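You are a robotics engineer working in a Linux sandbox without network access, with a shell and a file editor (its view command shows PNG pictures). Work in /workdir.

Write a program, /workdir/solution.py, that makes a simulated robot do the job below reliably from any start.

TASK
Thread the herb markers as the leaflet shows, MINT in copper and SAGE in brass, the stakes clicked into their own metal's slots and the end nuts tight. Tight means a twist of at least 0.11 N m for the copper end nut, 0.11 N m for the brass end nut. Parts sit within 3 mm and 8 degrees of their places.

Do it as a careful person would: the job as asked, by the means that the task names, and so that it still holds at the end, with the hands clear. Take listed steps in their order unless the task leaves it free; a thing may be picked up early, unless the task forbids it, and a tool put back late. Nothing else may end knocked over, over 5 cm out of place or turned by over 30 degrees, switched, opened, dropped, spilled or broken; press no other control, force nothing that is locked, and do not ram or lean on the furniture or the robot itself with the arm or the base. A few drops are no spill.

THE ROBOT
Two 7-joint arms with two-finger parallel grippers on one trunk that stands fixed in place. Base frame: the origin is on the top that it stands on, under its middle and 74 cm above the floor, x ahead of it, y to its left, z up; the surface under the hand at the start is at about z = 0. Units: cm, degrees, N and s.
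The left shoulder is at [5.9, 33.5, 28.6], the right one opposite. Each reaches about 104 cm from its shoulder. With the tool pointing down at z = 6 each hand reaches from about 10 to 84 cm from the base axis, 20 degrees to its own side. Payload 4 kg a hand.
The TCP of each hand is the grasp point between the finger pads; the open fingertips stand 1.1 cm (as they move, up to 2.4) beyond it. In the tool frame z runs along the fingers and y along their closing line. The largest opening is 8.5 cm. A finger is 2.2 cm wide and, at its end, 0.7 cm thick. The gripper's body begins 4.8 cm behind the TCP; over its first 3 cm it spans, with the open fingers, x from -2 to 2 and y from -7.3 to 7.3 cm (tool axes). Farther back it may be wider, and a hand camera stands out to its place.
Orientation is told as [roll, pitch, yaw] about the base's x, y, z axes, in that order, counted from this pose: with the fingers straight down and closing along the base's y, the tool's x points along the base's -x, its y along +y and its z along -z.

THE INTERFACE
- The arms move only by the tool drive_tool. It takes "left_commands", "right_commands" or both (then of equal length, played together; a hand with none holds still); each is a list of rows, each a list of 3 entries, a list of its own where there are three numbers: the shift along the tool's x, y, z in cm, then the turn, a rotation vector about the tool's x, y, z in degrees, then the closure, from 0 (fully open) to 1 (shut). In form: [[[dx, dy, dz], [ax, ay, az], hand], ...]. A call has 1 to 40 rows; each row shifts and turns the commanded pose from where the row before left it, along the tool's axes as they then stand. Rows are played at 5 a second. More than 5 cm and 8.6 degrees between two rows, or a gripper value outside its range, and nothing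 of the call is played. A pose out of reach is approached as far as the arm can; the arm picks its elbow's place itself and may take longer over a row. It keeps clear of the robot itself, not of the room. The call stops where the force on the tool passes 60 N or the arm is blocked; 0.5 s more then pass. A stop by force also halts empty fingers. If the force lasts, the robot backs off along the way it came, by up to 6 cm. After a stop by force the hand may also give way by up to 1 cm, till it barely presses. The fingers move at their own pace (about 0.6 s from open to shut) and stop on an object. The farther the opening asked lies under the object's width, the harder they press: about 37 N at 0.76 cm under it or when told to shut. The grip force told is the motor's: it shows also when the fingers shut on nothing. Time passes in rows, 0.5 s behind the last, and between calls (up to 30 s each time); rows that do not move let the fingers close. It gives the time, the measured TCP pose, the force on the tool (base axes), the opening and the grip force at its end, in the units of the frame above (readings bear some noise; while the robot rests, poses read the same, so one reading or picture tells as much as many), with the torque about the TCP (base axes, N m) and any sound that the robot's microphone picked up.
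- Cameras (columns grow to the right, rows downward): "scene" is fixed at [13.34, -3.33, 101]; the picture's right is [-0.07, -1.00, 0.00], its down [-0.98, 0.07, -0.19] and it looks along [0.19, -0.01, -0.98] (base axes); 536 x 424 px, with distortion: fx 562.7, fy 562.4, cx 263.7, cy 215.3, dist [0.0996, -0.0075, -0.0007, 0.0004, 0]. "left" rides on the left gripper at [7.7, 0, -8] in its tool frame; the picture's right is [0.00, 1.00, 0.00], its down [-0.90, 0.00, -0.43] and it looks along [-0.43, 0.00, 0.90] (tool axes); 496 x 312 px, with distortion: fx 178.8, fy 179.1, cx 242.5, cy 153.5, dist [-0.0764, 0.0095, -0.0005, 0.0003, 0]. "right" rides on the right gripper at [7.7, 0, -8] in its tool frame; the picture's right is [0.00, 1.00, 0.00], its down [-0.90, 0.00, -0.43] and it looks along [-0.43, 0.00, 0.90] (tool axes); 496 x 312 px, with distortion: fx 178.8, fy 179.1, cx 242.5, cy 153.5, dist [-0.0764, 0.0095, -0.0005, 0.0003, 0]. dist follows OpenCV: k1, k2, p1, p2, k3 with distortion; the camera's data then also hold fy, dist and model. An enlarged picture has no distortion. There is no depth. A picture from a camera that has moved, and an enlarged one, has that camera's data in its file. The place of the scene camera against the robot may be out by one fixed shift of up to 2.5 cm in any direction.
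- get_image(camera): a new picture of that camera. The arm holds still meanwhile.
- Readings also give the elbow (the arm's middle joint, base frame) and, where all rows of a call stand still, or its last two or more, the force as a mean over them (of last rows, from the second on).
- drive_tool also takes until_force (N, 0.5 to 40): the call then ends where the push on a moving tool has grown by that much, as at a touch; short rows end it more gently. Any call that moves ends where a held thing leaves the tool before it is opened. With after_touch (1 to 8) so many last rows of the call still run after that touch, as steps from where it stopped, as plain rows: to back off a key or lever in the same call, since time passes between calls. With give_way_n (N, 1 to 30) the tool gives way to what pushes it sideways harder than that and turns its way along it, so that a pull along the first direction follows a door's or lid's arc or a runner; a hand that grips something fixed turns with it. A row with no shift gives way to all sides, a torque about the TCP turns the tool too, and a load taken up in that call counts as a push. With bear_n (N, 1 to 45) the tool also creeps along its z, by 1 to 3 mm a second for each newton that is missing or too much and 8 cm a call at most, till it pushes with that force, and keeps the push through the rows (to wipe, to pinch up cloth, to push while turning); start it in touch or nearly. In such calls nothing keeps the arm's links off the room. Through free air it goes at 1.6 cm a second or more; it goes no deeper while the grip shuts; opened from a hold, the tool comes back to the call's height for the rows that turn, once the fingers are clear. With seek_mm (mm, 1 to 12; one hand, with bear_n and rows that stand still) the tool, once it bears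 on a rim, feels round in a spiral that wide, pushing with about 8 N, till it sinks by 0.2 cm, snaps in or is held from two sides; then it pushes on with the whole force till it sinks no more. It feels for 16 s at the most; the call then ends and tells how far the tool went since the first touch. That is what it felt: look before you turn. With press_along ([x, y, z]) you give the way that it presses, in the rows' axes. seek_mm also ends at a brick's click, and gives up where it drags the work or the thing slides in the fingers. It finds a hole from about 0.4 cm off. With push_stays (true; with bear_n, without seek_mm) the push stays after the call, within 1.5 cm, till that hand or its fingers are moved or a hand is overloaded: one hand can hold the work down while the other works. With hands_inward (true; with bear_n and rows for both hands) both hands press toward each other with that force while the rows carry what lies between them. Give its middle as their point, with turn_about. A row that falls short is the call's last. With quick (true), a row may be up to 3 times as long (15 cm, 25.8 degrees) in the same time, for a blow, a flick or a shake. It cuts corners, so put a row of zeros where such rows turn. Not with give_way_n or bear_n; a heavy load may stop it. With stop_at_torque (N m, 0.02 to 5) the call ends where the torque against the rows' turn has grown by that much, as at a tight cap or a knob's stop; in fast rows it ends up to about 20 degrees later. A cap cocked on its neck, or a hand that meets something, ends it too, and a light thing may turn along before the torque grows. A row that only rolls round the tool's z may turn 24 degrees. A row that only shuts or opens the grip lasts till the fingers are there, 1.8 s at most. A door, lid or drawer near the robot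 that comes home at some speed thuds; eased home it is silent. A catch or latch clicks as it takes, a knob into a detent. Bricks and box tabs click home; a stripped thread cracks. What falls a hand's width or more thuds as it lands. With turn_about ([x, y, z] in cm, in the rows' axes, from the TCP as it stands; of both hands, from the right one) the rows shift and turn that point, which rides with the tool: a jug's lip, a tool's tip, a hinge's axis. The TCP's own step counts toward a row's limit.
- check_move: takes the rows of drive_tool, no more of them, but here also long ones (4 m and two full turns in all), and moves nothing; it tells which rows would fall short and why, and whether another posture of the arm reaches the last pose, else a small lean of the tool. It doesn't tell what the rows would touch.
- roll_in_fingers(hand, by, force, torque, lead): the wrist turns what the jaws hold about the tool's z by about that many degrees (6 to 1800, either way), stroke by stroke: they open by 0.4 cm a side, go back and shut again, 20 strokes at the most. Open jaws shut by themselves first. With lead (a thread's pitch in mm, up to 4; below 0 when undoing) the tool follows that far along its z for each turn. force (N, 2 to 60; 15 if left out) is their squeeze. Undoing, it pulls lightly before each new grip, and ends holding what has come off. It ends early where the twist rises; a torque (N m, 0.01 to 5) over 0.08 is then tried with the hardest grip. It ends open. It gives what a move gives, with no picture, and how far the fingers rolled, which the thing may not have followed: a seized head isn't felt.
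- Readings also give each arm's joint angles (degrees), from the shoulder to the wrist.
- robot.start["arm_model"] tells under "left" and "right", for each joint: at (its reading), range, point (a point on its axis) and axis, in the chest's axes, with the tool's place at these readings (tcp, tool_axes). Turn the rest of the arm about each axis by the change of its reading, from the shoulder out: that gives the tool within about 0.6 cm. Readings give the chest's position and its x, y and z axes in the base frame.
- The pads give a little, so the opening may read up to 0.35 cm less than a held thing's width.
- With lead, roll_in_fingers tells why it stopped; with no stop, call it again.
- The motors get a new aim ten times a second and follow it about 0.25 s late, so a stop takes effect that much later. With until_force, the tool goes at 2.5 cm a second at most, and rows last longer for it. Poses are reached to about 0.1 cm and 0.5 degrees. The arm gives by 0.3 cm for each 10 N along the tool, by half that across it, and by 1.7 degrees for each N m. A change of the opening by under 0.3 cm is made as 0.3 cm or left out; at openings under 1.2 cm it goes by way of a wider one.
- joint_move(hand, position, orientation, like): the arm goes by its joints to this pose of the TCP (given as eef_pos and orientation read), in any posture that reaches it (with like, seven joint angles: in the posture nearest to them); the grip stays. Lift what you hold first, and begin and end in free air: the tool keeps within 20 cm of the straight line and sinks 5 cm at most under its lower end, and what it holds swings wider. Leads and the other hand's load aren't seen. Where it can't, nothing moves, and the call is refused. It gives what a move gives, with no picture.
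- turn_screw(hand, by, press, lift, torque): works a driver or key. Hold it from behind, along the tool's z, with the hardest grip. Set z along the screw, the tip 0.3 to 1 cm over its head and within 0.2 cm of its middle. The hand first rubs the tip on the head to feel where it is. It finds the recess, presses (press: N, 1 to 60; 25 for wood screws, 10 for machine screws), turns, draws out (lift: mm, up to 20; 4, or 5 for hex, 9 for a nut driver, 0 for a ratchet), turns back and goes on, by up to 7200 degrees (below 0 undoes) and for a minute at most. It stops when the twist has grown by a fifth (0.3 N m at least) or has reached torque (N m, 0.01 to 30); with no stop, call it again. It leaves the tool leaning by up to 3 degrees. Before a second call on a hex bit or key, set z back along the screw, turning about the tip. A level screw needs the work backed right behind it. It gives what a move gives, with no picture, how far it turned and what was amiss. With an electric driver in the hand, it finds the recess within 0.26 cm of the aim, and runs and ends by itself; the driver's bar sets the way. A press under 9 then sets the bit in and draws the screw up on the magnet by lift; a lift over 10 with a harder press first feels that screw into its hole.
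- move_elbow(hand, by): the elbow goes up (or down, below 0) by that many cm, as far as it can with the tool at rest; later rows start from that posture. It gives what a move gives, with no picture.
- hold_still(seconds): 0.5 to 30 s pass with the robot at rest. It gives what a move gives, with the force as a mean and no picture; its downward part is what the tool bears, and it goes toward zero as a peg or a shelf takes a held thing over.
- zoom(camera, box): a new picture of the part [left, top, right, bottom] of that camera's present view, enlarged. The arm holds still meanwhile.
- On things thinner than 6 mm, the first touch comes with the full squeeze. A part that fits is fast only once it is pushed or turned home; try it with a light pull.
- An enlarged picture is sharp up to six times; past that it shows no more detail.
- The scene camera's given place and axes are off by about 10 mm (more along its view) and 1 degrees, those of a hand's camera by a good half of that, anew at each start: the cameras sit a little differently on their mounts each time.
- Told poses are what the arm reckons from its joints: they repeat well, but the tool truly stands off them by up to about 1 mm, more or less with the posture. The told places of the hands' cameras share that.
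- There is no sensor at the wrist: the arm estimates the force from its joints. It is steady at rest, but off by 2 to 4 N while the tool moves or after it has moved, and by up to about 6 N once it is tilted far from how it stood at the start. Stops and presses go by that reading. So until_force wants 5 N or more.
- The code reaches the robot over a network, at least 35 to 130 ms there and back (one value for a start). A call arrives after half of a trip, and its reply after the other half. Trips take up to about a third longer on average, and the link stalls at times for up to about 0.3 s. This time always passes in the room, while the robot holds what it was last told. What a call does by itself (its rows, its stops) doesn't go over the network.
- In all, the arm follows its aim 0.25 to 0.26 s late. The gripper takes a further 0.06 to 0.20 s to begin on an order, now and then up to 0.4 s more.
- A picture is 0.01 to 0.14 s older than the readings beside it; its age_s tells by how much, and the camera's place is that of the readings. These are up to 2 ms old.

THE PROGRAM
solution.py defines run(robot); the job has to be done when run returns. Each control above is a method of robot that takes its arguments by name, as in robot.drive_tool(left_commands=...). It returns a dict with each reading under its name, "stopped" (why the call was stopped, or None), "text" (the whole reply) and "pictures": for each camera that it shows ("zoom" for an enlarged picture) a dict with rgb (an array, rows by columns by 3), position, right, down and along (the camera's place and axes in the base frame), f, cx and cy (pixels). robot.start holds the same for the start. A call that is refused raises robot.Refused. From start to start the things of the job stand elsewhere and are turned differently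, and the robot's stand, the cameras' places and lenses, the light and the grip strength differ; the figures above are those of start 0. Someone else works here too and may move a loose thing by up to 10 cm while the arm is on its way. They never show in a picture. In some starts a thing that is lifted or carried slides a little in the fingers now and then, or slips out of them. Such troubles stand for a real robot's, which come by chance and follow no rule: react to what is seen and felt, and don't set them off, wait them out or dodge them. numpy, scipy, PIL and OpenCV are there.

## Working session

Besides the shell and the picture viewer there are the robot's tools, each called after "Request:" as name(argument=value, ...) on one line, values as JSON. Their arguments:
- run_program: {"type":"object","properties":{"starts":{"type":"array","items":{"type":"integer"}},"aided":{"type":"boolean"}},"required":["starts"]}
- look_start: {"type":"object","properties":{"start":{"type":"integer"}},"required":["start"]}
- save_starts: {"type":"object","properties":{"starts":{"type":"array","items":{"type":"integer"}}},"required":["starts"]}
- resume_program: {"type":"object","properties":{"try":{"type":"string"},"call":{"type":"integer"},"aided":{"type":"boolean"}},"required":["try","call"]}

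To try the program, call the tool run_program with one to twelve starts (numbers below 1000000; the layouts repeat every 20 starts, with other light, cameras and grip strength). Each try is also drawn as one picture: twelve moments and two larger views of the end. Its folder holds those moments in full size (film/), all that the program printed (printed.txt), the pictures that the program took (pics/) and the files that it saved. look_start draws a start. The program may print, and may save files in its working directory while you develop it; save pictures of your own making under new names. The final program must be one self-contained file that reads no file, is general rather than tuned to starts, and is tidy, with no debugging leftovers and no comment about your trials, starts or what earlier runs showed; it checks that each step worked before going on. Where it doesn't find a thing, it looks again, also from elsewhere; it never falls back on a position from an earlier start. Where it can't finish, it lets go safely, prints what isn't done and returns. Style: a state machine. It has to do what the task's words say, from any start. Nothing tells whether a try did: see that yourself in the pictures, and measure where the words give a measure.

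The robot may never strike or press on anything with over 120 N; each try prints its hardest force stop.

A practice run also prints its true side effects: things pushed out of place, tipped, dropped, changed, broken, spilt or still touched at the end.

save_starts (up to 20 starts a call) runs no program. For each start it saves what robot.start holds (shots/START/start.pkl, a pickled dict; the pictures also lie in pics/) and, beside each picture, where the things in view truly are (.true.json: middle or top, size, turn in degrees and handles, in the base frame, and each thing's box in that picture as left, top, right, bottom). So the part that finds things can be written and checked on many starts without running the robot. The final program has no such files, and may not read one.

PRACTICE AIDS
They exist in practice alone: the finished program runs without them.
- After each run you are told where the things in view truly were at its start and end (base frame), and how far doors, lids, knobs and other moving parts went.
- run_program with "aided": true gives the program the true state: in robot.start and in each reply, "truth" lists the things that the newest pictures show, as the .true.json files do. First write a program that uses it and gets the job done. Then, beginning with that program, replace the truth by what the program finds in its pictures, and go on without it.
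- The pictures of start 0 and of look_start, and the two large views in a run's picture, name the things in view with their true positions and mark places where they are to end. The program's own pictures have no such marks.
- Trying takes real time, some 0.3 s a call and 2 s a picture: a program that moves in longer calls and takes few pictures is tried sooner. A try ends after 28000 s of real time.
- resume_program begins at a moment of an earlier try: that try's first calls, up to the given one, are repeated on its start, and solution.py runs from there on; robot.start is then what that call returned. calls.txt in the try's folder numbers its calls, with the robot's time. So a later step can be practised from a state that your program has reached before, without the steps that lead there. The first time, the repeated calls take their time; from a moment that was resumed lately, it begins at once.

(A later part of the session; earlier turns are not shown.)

View /workdir/v/m.png

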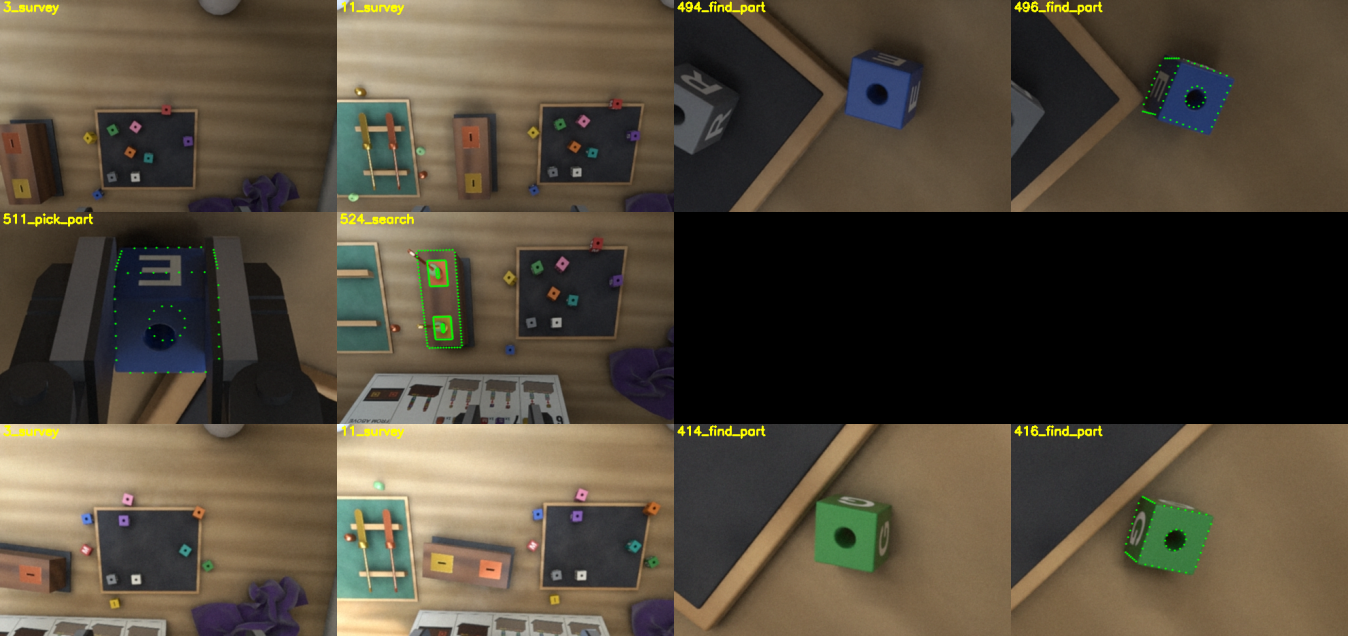

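```bash
cd /workdir && ls && wc -l dev/*.py
```

```text
__pycache__
build.sh
data
dev
e1.py
e2.py
e3.py
e4.py
e5.py
ed.py
lib.py
mkresume.py
mock.py
montage.py
off.py
pics
runs
shots
show.py
solution.py
start0
summ.py
t1.py
t10.py
t11.py
t12.py
t13.py
t14.py
t15.py
t16.py
t17.py
t18.py
t19.py
t2.py
t20.py
t21.py
t22.py
t23.py
t24.py
t25.py
t26.py
t27.py
t28.py
t3.py
t30.py
t31.py
t32.py
t33.py
t34.py
t35.py
t36.py
t37.py
t38.py
t39.py
t4.py
t40.py
t41.py
t42.py
t43.py
t44.py
t5.py
t6.py
t7.py
t8.py
t9.py
v
    87 dev/a_geom.py
    63 dev/b_arm.py
   104 dev/c_room.py
   101 dev/d_view.py
   193 dev/e_fit.py
   263 dev/f_rig.py
    60 dev/g_shapes.py
    47 dev/h_calib.py
    91 dev/i_survey.py
   286 dev/j_parts.py
   191 dev/k_bench.py
   167 dev/l_plan.py
   622 dev/m_job.py
    34 dev/x0.py
    41 dev/x1.py
    48 dev/x2.py
    52 dev/x3.py
    40 dev/x4.py
     6 dev/x5.py
    16 dev/x6.py
    40 dev/x_dev.py
   109 dev/x_log.py
     1 dev/x_res.py
     2 dev/x_resume.py
  2664 total
```

```bash
cd /workdir && cat dev/m_job.py
```

```text
# ---------------------------------------------------------------- the job

Step = collections.namedtuple("Step", "metal kind")
STEPS = [Step(metal, None) for metal in WORDS] + [Step(metal, GLASS_BEAD) for metal in WORDS]
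STEPS += [Step(metal, CUBES[WORDS[metal][-layer]]) for layer in (1, 2, 3, 4) for metal in ("brass", "copper")]
STEPS += [Step(metal, NUTS[metal]) for metal in WORDS]

OVERVIEWS = np.array([(30, 23, 0), (30, -23, 0), (31, 0, 0), (21, 12, 0), (21, -12, 0), (43, 14, 0), (43, -14, 0),
                      (24, 34, 0), (24, -38, 0), (42, 34, 0), (42, -38, 0)], float)
CALIBRATION_VIEWS = ((-45, 0, 7), (-135, 0, -7), (-180, 25, 0), (-225, 0, 7), (-90, -20, -7), (0, 20, 0), (45, 0, -7))
OVER_RODS = JIG_TOP + ROD_TIP + 6.5
TOUCH, HARDEST_PUSH = 6.0, 50.0
NUT_TORQUE, NUT_PITCH = 0.17, 0.8
TWIST_ALLOWANCE = 1.5
MOST_SETBACKS = 12

State = enum.Enum("State", "SURVEY CALIBRATE NEXT_STEP SEARCH FIND_STAKE PICK_STAKE HAND_OVER INSERT PRESS "
                           "RETAKE FIND_PART PICK_PART SET_DOWN THREAD START_NUT TIGHTEN CHECK SQUARE RECOVER "
                           "WITHDRAW END")


class Hold:
    """What the working hand holds: the thing's pose in the tool frame and its width between the pads."""

    def __init__(self, frame, width):
        self.frame, self.width = frame, width


class Job:
    """A state machine: each state is the method of the same name, which gives the state that follows."""

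    def __init__(self, robot):
        self.rig = Rig(robot)
        self.bench = Bench(self.rig)
        self.steps = list(STEPS)
        self.overviews, self.wide_views = [], list(self.rig.lenses.values())
        self.uncalibrated = list(HANDS)
        self.hand, self.hold, self.spot = HANDS[0], None, None
        self.ways_out = {}
        self.last_seen = self.on_rod = None
        self.placed = self.tight = False
        self.setbacks = self.searches = self.misses = self.checks = 0
        self.failed = State.SURVEY

    def run(self, state=State.SURVEY):
        while state is not State.END:
            try:
                state = getattr(self, state.name.lower())()
            except Setback as setback:
                print(f"{state.name}: {setback}")
                self.setbacks += 1
                self.failed = self.failed if state is State.RECOVER else state
                state = State.END if self.setbacks > MOST_SETBACKS + 3 else State.RECOVER
        for step in self.steps:
            print(f"Not done: {self.describe(step)}")

    @staticmethod
    def describe(step):
        return f"{step.kind.name} on the {step.metal} stake" if step.kind else f"{step.metal} stake in its slot"

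    @property
    def step(self):
        return self.steps[0]

    @property
    def finding(self):
        return State.FIND_PART if self.step.kind else State.FIND_STAKE

    def hand_for(self, place):
        return "left" if place[1] > self.bench.jig[1, 3] / 2 else "right"

    # --- holding

    def take_hold(self, frame, width):
        self.hold = Hold(frame, width)
        self.rig.loads[self.hand] = np.array([[*frame[:3, 3], 1.3]]) if self.step.kind else stake_balls(frame)

    def end_hold(self):
        self.rig.loads[self.hand], self.hold = NO_LOAD, None

    def held_pose(self):
        return self.rig.tool(self.hand) @ self.hold.frame

    def slipped_out(self):
        return self.rig.gap(self.hand) < 0.55 * self.hold.width

    def check_hold(self):
        if self.slipped_out():
            raise Setback("it has slipped out of the fingers")

    def measure_hold(self, leeway=0.07):
        """Looks at how a part or a hanging stake sits in the fingers; tells whether it was to be seen."""
        self.check_hold()
        frame, kind = self.held_pose(), self.step.kind
        if kind:
            found = in_fingers(kind, frame, self.rig.look(self.hand, frame[:3, 3], 2.0), leeway)
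        else:
            found = hanging_stake(frame, self.rig.look(self.hand, carry(frame, np.outer((-BLADE, 2), Z)), 1.0))
        if found is not None:
            self.take_hold(inverse(self.rig.tool(self.hand)) @ found, self.hold.width)
        return found is not None

    def carry_to(self, goal, posture):
        self.rig.travel(self.hand, goal, posture)
        self.check_hold()

    def routing(self):
        """The state that deals with what is held."""
        if self.misses >= 2:
            return State.SET_DOWN
        if not self.step.kind:
            return State.INSERT if self.hold.width < 1 else State.HAND_OVER
        return State.THREAD if readiness(self.step.kind, self.hold.frame, self.hold.width) <= 1 else State.SET_DOWN

    # --- close quarters

    def mark_way_out(self, hand, direction, goal):
        self.ways_out[hand] = (direction, goal[:3, 3] @ direction)

    def come_out(self, hand):
        """Takes a hand back from close quarters into free air."""
        if hand in self.ways_out:
            (direction, level), here = self.ways_out[hand], self.rig.aims[hand]
            self.rig.go(hand, shifted(here, direction * max(level - here[:3, 3] @ direction, 0)), 2.0)
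            del self.ways_out[hand]

    def feel_to(self, hand, goal, step, slack=0.0):
        """A slow move that ends at a touch; tells whether it came within the slack of its goal."""
        arrived = self.rig.glide(hand, goal, step, until_force=TOUCH)
        return arrived or np.linalg.norm(self.rig.tool(hand)[:3, 3] - goal[:3, 3]) < slack

    def seek(self):
        """Feels round for the hole or slot under what the hand holds."""
        rig, hand = self.rig, self.hand
        down = rig.tool(hand)[:3, :3].T @ -Z
        rig.drive(hand, rig.rest_rows(hand, 5), bear_n=8, seek_mm=4, press_along=down.tolist())
        rig.aims[hand] = rig.tool(hand)

    def mark_placed(self):
        """From here on the thing counts as being on its rod or in its slot, till a check shows otherwise."""
        self.placed, self.checks = True, 0
        self.bench.stacks.setdefault(self.step.metal, [])
        self.bench.publish()
        self.mark_way_out(self.hand, Z, pose(place=Z * OVER_RODS))

    def leave_on_rod(self):
        """Lets go of what has been put in its place and lifts the hand off the rod."""
        self.mark_placed()
        self.rig.grip(self.hand, 3.0)
        self.end_hold()
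        self.come_out(self.hand)
        return State.CHECK

    # --- looking

    def check_jig(self):
        """Looks at the jig, so that the next moves go by where it stands now."""
        moved = self.bench.track_jig(self.rig.look(self.hand, carry(self.bench.jig, JIG_CORNERS), 1.0))
        if moved is None:
            moved = self.bench.track_jig(self.rig.look_round(self.hand))
        if moved is None or moved > 1.5:
            raise Setback("the jig is not where it was")

    def overview(self, middle):
        hand = "left" if middle[1] >= 0 else "right"
        tool = self.rig.viewpoint(middle, 45, 0, 11)
        self.rig.park(OTHER[hand])
        if self.rig.posture(hand, [tool])[0] is None or self.rig.hand_room(hand, tool)[0] < 2:
            tool = self.rig.take_vantage(hand, middle, 40, 11)[0]
        else:
            self.rig.travel(hand, tool)
        corners = grid((-21, 21), (-30, 30), [0.0]) @ turn(Z, heading(tool[:3, 0])).T
        return hand, self.rig.look(hand, middle + corners)

    def look_in_stereo(self, points, spare, shunned=()):
        first, second = self.rig.take_vantage(self.hand, np.mean(points, axis=0), 21, 0, (-7, 7), shunned)
        views = [self.rig.look(self.hand, points, spare)]
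        self.rig.go(self.hand, second)
        return views + [self.rig.look(self.hand, points, spare)]

    # --- states: getting to know the bench

    def survey(self):
        for middle in OVERVIEWS[len(self.overviews):max(len(self.overviews) + 1, 3)]:
            hand, view = self.overview(middle)
            self.overviews.append(view)
            self.wide_views.append(self.rig.look_round(hand))
        self.bench.find_fixtures(self.overviews, self.wide_views)
        return State.CALIBRATE

    def calibrate(self):
        rig, bench, hand, views = self.rig, self.bench, self.uncalibrated[0], []
        rig.park(OTHER[hand])
        rig.screens = bench.leaflet
        for yaw, lean, aside in CALIBRATION_VIEWS:
            tool = rig.viewpoint(bench.jig[:3, 3], 20, yaw + 15 * rig.arms[hand].side + 20 * self.setbacks, lean, aside)
            if len(views) < 6 and rig.hand_room(hand, tool)[0] > 2 and rig.posture(hand, [tool])[0] is not None:
                rig.travel(hand, tool)
                views.append(rig.look(hand, carry(bench.jig, JIG_CORNERS), 1.5))
        jig = settle_eye(views, bench.jig)
        if jig is None:
            bench.track_jig(self.overview(bench.jig[:3, 3] * (1, 1, 0))[1])
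            raise Setback("the views of the jig do not agree")
        self.uncalibrated.pop(0)
        bench.jig = copper_first(jig, views)
        bench.publish()
        if self.uncalibrated:
            return State.CALIBRATE
        bench.find_surroundings(self.overviews, self.wide_views)
        for view, middle in zip(self.overviews, OVERVIEWS):
            view.screens += rig.screens
            bench.take_in(view, middle, [ON_RAILS])
        return State.NEXT_STEP

    def next_step(self):
        self.setbacks = self.searches = self.misses = 0
        self.last_seen, self.placed, self.tight = None, False, False
        return self.finding if self.steps else State.WITHDRAW

    def search(self):
        """Takes another overview, beginning where the thing was last seen."""
        middles = list(OVERVIEWS)
        if self.last_seen is not None:
            last = np.clip(self.last_seen, (20, -36, 0), (44, 32, 0))
            middles = [last] + sorted(middles, key=lambda middle: np.linalg.norm(middle - last))
        if self.searches >= len(middles):
            print(f"Nothing is to be found for: {self.describe(self.step)}")
            return State.WITHDRAW
        middle, self.searches = middles[self.searches], self.searches + 1
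        view = self.overview(middle)[1]
        if view.frames(carry(self.bench.jig, JIG_CORNERS)).all():
            self.bench.track_jig(view)
        self.bench.track_boards(view)
        self.bench.take_in(view, middle, [ON_RAILS, 1.2])
        return self.finding

    # --- states: the stakes

    def find_stake(self):
        metal, bench = self.step.metal, self.bench
        if metal not in bench.stakes:
            return State.SEARCH
        guess = bench.stakes[metal]
        self.hand, self.last_seen = self.hand_for(guess[:3, 3]), guess[:3, 3]
        found = locate_stake(metal, guess, self.look_in_stereo(carry(guess, STAKE_ENDS), 1.5))
        del bench.stakes[metal]
        if found is not None:
            bench.stakes[metal] = found
        bench.publish()
        return State.SEARCH if found is None else State.PICK_STAKE

    def pick_stake(self):
        rig, bench, metal = self.rig, self.bench, self.step.metal
        stake = bench.stakes[metal]
        try:
            (hover, tool, _), posture = plan_stake_grasp(rig, self.hand, metal, stake)
        except Setback:
            rig.park(self.hand)
            self.hand = OTHER[self.hand]
            (hover, tool, _), posture = plan_stake_grasp(rig, self.hand, metal, stake)
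        hand = self.hand
        rig.grip(hand, 3.2)
        rig.travel(hand, hover, posture)
        view = rig.look(hand, carry(stake, np.outer((-BLADE, 4), Z)), 1.0)
        seen, share = fit(STAKE, stake, [view], (0.3, 0.3, 0.02, 0.01, 0.01, 1), (0.3, 0.2, 0.1, 0.05), np.eye(3))
        if share < 0.45:
            raise Setback("the stake is not where it was")
        tool = seen @ inverse(stake) @ tool
        self.mark_way_out(hand, Z, shifted(tool, LIFT * Z))
        rig.go(hand, tool @ pose(place=-2.5 * Z))
        if not self.feel_to(hand, tool, 0.5, 0.3):
            raise Setback("the fingers met something on their way to the stake")
        if abs(rig.grip(hand, 0) - 1.8) > 0.3:
            raise Setback("the fingers did not close on the collar")
        self.take_hold(inverse(tool) @ seen, 1.8)
        del bench.stakes[metal]
        bench.publish()
        self.come_out(hand)
        self.searches = 0
        return State.HAND_OVER

    def hand_over(self):
        """The other hand takes the stake's rod end on, so that it can hold the stake upright."""
        rig, giver, taker = self.rig, self.hand, OTHER[self.hand]
        self.check_hold()
        rig.park(taker)
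        self.misses += 1
        giving, posture, grasp = plan_hand_over(rig, giver, self.hold.frame)
        self.carry_to(giving, posture)
        rig.grip(taker, 3.0)
        stake = self.held_pose()
        (before, _), posture = rig.choose(taker, [(0, [stake @ grasp @ pose(place=-9 * Z), stake @ grasp])])
        rig.travel(taker, before, posture)
        self.check_hold()
        stake = offered_stake(stake, rig.look(giver, carry(stake, np.outer((-BLADE, 2), Z)), 1.5),
                              rig.look(taker, carry(stake, STAKE_ENDS), 2.5))
        if stake is None:
            raise Setback("the stake is not to be seen between the fingers")
        self.take_hold(inverse(rig.tool(giver)) @ stake, self.hold.width)
        tool = stake @ grasp
        rig.go(taker, tool @ pose(place=-7.5 * Z))
        self.mark_way_out(taker, -tool[:3, 2], before)
        if not self.feel_to(taker, tool, 0.5, 0.7):
            raise Setback("the fingers met something on their way to the rod")
        if not 0.3 < rig.grip(taker, 0) < 0.7:
            raise Setback("the fingers did not close on the rod")
        self.end_hold()
        self.hand, self.misses, frame = taker, 0, inverse(rig.tool(taker)) @ stake
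        self.take_hold(shifted(frame, -frame[1, 3] * Y), 0.48)
        del self.ways_out[taker]
        self.mark_way_out(giver, -giving[:3, 2], giving @ pose(place=-APPROACH * Z))
        rig.grip(giver, 3.5)
        self.come_out(giver)
        return State.INSERT

    def insert(self):
        rig, bench, hand, metal = self.rig, self.bench, self.hand, self.step.metal
        rig.park(OTHER[hand])
        self.measure_hold()

        def tool_for(yaw, height):
            return bench.seat(metal) @ pose(turn(Z, yaw), Z * height) @ inverse(self.hold.frame)

        options = [(0, [tool_for(yaw, height) for height in (BLADE + 3.5, -0.6)]) for yaw in (0, 180)]
        tools, posture = rig.choose(hand, [option for option in options
                                           if rig.hand_room(hand, option[1], load=NO_LOAD).min() > 0.5])
        yaw = 0 if tools is options[0][1] else 180
        self.carry_to(tools[0], posture)
        self.check_jig()
        self.measure_hold()
        self.mark_way_out(hand, Z, tools[0])
        self.misses += 1
        rig.go(hand, tool_for(yaw, BLADE + 1.2))
        self.measure_hold()
        rig.go(hand, tool_for(yaw, BLADE + 0.6))
        rig.sounds = ""
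        if not self.feel_to(hand, tool_for(yaw, BLADE - 1.2), 0.2):
            self.seek()
        self.check_hold()
        if self.held_pose()[2, 3] - JIG_TOP > BLADE - 0.9:
            raise Setback("the blade did not find the slot")
        return State.PRESS

    def press(self):
        """Slides the blade down its slot and pushes till it clicks."""
        rig, hand = self.rig, self.hand
        self.mark_placed()
        spare = self.held_pose()[2, 3] - JIG_TOP - 0.7
        if spare > 0 and not self.feel_to(hand, shifted(rig.aims[hand], -spare * Z), 0.5, 0.3):
            self.seek()
        aim = rig.aims[hand]
        for _ in range(30):
            clicked, aim = "snap" in rig.sounds or "click" in rig.sounds, shifted(aim, -0.3 * Z)
            rig.glide(hand, aim, 0.15)
            if clicked or rig.state["stopped"] or rig.force(hand)[2] > HARDEST_PUSH:
                break
            rig.aims[hand] = aim
        if not rig.state["stopped"]:
            rig.aims[hand] = aim
            rig.glide(hand, rig.tool(hand))
        return self.leave_on_rod()

    def retake(self):
        """Takes hold of the rod of a stake that stands in its slot but is not home."""
        self.misses += 1
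        height = self.on_rod[2, 3] + ROD_TIP + PALM + 0.6
        self.come_round(heading(self.bench.jig[:3, 0]) + np.array([0, 180]), height, [])
        if not 0.3 < self.rig.grip(self.hand, 0) < 0.7:
            raise Setback("the fingers did not close on the rod")
        self.take_hold(inverse(self.rig.tool(self.hand)) @ self.on_rod, 0.48)
        self.rig.sounds = ""
        return State.PRESS

    # --- states: the small parts

    def find_part(self):
        spot = self.bench.likeliest(self.step.kind, self.searches / 4)
        if spot is None:
            return State.SEARCH
        self.spot, self.hand = spot, self.hand_for(spot.place)
        if spot.kind:
            return State.PICK_PART
        spot.looks.append(self.rig.tool(self.hand))
        views = self.look_in_stereo([spot.place], 2.0, spot.looks[:-1])
        spot.looks[-1] = views[0].tool
        self.bench.identify(spot, views)
        if spot.kind is None and not self.searches:
            self.last_seen = spot.place
            return State.SEARCH
        return State.FIND_PART

    def pick_part(self):
        rig, spot, kind = self.rig, self.spot, self.step.kind
        self.last_seen, self.searches, plans = spot.place, 0, []
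        for hand in (self.hand, OTHER[self.hand]):
            if not plans or plans[0][0].cost > 11:
                rig.park(OTHER[hand])
                plans += [(plan, hand) for plan in [plan_grasp(rig, hand, spot)] if plan]
        spot.kind, spot.looks = None, []
        if not plans:
            raise Setback(f"there is no way to grasp the {kind.name}")
        plan, hand = min(plans, key=lambda pair: pair[0].cost)
        self.hand = hand
        spot.grasps.append(plan.tool)
        rig.park(OTHER[hand])
        rig.grip(hand, plan.opening)
        rig.travel(hand, plan.hover, plan.posture)
        seen = follow(kind, spot.frame, rig.look(hand, spot.place, 2.2))
        if seen is None:
            raise Setback(f"the {kind.name} is not where it was")
        tool = (seen @ inverse(spot.frame) if kind.letter else pose(place=seen[:3, 3] - spot.place)) @ plan.tool
        self.mark_way_out(hand, Z, shifted(tool, LIFT * Z))
        rig.go(hand, tool @ pose(place=-2.4 * Z))
        if not self.feel_to(hand, tool, 0.5, 0.2):
            raise Setback(f"the fingers met something on their way to the {kind.name}")
        if abs(rig.grip(hand, 0) - plan.width) > 0.3:
            raise Setback(f"the fingers did not close on the {kind.name}")
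        self.take_hold(plan.held, plan.width)
        self.bench.remove(spot)
        self.measure_hold(0.4)
        self.come_out(hand)
        return self.routing()

    def put_down(self):
        rig, hand, kind = self.rig, self.hand, self.step.kind
        for _ in range(3):
            held = self.hold.frame
            (above, tool), posture = plan_set_down(rig, self.bench, hand, kind, held, self.hold.width)
            self.carry_to(above, posture)
            if kind:
                self.measure_hold()
            if np.linalg.norm((held - self.hold.frame)[:3, 3]) < 0.15 and turn_between(held, self.hold.frame) < 6:
                break
        self.mark_way_out(hand, Z, above)
        rig.go(hand, shifted(tool, 2 * Z))
        self.feel_to(hand, tool, 0.4)
        self.last_seen = self.held_pose()[:3, 3]
        rig.grip(hand, self.hold.width + 1.4)
        self.end_hold()
        self.come_out(hand)

    def set_down(self):
        """Puts the thing on the table, to take it anew with a better grasp."""
        self.put_down()
        kind, self.misses = self.step.kind, 0
        if kind:
            self.bench.add(Spot(self.last_seen, turn(Z, kind.hue)[:2, 0] * kind.strength))
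        self.setbacks += 0.5
        return self.finding if self.setbacks < MOST_SETBACKS else State.WITHDRAW

    def thread(self):
        rig, bench, hand, (metal, kind) = self.rig, self.bench, self.hand, self.step
        rig.park(OTHER[hand])

        def tool_for(yaw, bottom):
            part = bench.seat(metal) @ pose(turn(Z, yaw + TWIST_ALLOWANCE), Z * (bottom + kind.half))
            return part @ inverse(kind.righted(self.hold.frame, -Z))

        def lowest():
            return max(bench.stack_height(metal) + 0.1, ROD_TIP + PALM + 0.35 - self.hold.frame[2, 3] - kind.half)

        def sunk():
            return JIG_TOP + ROD_TIP + kind.half - self.held_pose()[2, 3]

        options, yaws = [], range(0, 360, 90 if kind.letter else 30)
        for yaw in yaws:
            tools = [tool_for(yaw, bottom) for bottom in (ROD_TIP + 3, lowest())]
            room = rig.hand_room(hand, tools, 3.0, but=(metal,), load=NO_LOAD).min()
            cost = max(2 - room, 0) if room > 0.3 else np.inf
            if kind.shape is NUT:
                posture = rig.posture(hand, tools)[0]
                cost += np.inf if posture is None else 4 - rig.arms[hand].wrist_room(posture) / 90
            options.append((cost, tools))
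        tools, posture = rig.choose(hand, options)
        yaw = next(yaw for yaw, option in zip(yaws, options) if option[1] is tools)
        self.carry_to(tools[0], posture)
        self.check_jig()
        self.measure_hold()
        if self.routing() is not State.THREAD:
            return self.routing()
        self.mark_way_out(hand, Z, tools[0])
        self.misses += 1
        rig.go(hand, tool_for(yaw, ROD_TIP + 0.5))
        self.feel_to(hand, tool_for(yaw, ROD_TIP - 1.2), 0.2)
        least, most = (0.2, 0.8) if kind.shape is NUT else (0.9, np.inf)
        if sunk() < least:
            self.seek()
        self.check_hold()
        if not least <= sunk() <= most:
            raise Setback(f"the {kind.name} did not find the rod")
        if kind.shape is NUT:
            return State.START_NUT
        self.feel_to(hand, shifted(rig.aims[hand], Z * (lowest() - ROD_TIP + sunk())), 0.5)
        return self.leave_on_rod()

    def start_nut(self):
        """Gives the nut its first turn without letting go of it."""
        rig, hand = self.rig, self.hand
        self.mark_placed()
        down = rig.tool(hand)[:3, :3].T @ -Z
        count = int(np.clip((rig.arms[hand].wrist_room(rig.joints(hand)) - 15) // 8, 1, 40))
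        rig.drive(hand, [[[0.0] * 3, (8 * down).tolist(), 1.0]] * count, turn_about=self.hold.frame[:3, 3].tolist(),
                  bear_n=5, press_along=down.tolist())
        rig.aims[hand] = rig.tool(hand)
        return self.leave_on_rod()

    def come_round(self, yaws, height, twists):
        """Lowers the open fingers round the top part of the stack, at a yaw from which the hand can twist so far."""
        rig, hand, metal, options = self.rig, self.hand, self.step.metal, []
        place = self.bench.seat(metal)[:2, 3]
        for yaw in yaws:
            tools = [pose(downward(yaw), (*place, OVER_RODS))]
            tools += [pose(downward(yaw + twist), (*place, height)) for twist in (0, *twists)]
            if rig.hand_room(hand, tools, 3.4, but=(metal,)).min() > 0.3:
                options.append((0, tools))
        (above, around, *_), posture = rig.choose(hand, options)
        rig.grip(hand, 3.4)
        rig.travel(hand, above, posture)
        self.check_jig()
        around[:2, 3] = self.bench.seat(metal)[:2, 3]
        self.mark_way_out(hand, Z, above)
        if not self.feel_to(hand, around, 0.5, 0.3):
            raise Setback("the fingers met something on their way down the stake")

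    def tighten(self):
        rig, hand = self.rig, self.hand
        lowest = JIG_TOP + self.bench.stack_height(self.step.metal) + 0.3 + fingertip(1.7)
        self.come_round(range(0, 360, 30), max(lowest, self.on_rod[2, 3] - 0.6 + fingertip(1.7)), (-45, 45))
        for _ in range(5):
            lead = NUT_PITCH if rig.tool(hand)[2, 3] > lowest else NUT_PITCH / 8
            reply = rig.call("roll_in_fingers", hand=hand, by=720, force=15, torque=NUT_TORQUE, lead=lead)
            rig.aims[hand] = rig.tool(hand)
            if "torque asked" in str(reply["stopped"]):
                self.tight = True
                return self.leave_on_rod()
        raise Setback("the nut does not come tight")

    def square(self):
        """Turns the top cube square to the jig."""
        rig, hand, cube = self.rig, self.hand, self.on_rod
        self.misses += 1
        twist = wrap(heading(self.bench.jig[:3, 0]) + TWIST_ALLOWANCE - heading(cube[:3, 0]), 90)
        height = max(cube[2, 3] + fingertip(1.8) - 0.5, JIG_TOP + ROD_TIP + PALM + 0.35)
        self.come_round(heading(cube[:3, 0]) + np.arange(0, 360, 90), height, [twist])
        rig.grip(hand, 1.6)
        rig.go(hand, rig.aims[hand] @ pose(turn(Z, -twist)))
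        return self.leave_on_rod()

    def check(self):
        """Looks, from another side each time, whether the thing sits in its place."""
        rig, bench, hand, (metal, kind) = self.rig, self.bench, self.hand, self.step
        self.checks += 1
        in_stack = pose(place=Z * (bench.stack_height(metal) + kind.half if kind else 0))
        here, aside = rig.aims[hand], rig.aims[hand] @ pose(place=6 * X)
        if self.checks == 1 and rig.hand_room(hand, aside)[0] > 1.5 and rig.posture(hand, [here, aside])[0] is not None:
            rig.go(hand, aside)
        else:
            rig.take_vantage(hand, (bench.seat(metal) @ in_stack)[:3, 3] + Z, 24, -25, shunned=[here])
        bench.track_jig(rig.look(hand, carry(bench.jig, JIG_CORNERS), 1.0))
        place = bench.seat(metal) @ in_stack
        view = rig.look(hand, place[:3, 3], 2.5)
        view.screens = [screen for screen in view.screens if screen not in rig.things.get(metal, [])]
        self.on_rod = on_axis(kind, place, view)
        if self.on_rod is not None and kind in NUTS.values() and not self.tight:
            return State.TIGHTEN
        if self.on_rod is None or abs(self.on_rod[2, 3] - place[2, 3]) > 0.25:
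            if self.checks < 4:
                return State.CHECK
            if self.on_rod is not None and not kind and self.misses < 4:
                return State.RETAKE
            self.placed = self.tight = False
            if not kind:
                bench.stacks.pop(metal, None)
                bench.publish()
            raise Setback(f"not to be seen: {self.describe(self.step)}")
        askew = abs(wrap(heading(self.on_rod[:3, 0]) - heading(place[:3, 0]) - 1, 90))
        if kind and kind.letter and askew > 3.5 and self.misses < 4:
            return State.SQUARE
        if kind:
            bench.stacks[metal].append(kind)
            bench.publish()
        self.steps.pop(0)
        return State.NEXT_STEP

    # --- states: when something has gone wrong, and the end

    def recover(self):
        rig = self.rig
        if self.hold and (self.placed or self.slipped_out()):
            self.last_seen, self.searches = self.held_pose()[:3, 3], 0
            self.end_hold()
            if self.failed in (State.INSERT, State.THREAD) and self.hand in self.ways_out:
                self.mark_placed()
        for hand in list(self.ways_out):
            rig.aims[hand] = rig.tool(hand)
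            if rig.gap(hand) < 2.4 and not (self.hold and self.hand == hand):
                rig.grip(hand, 2.8)
            self.come_out(hand)
        if self.setbacks >= MOST_SETBACKS or not self.steps:
            return State.WITHDRAW
        if self.uncalibrated:
            return self.failed
        if self.hold:
            return self.routing()
        if self.placed:
            self.checks = max(self.checks, 1)
            return State.CHECK
        return State.SEARCH

    def withdraw(self):
        """Puts down what is still held and takes both hands clear."""
        if self.hold:
            self.put_down()
        for hand in HANDS:
            self.rig.park(hand)
        return State.END


def run(robot):
    Job(robot).run()
```

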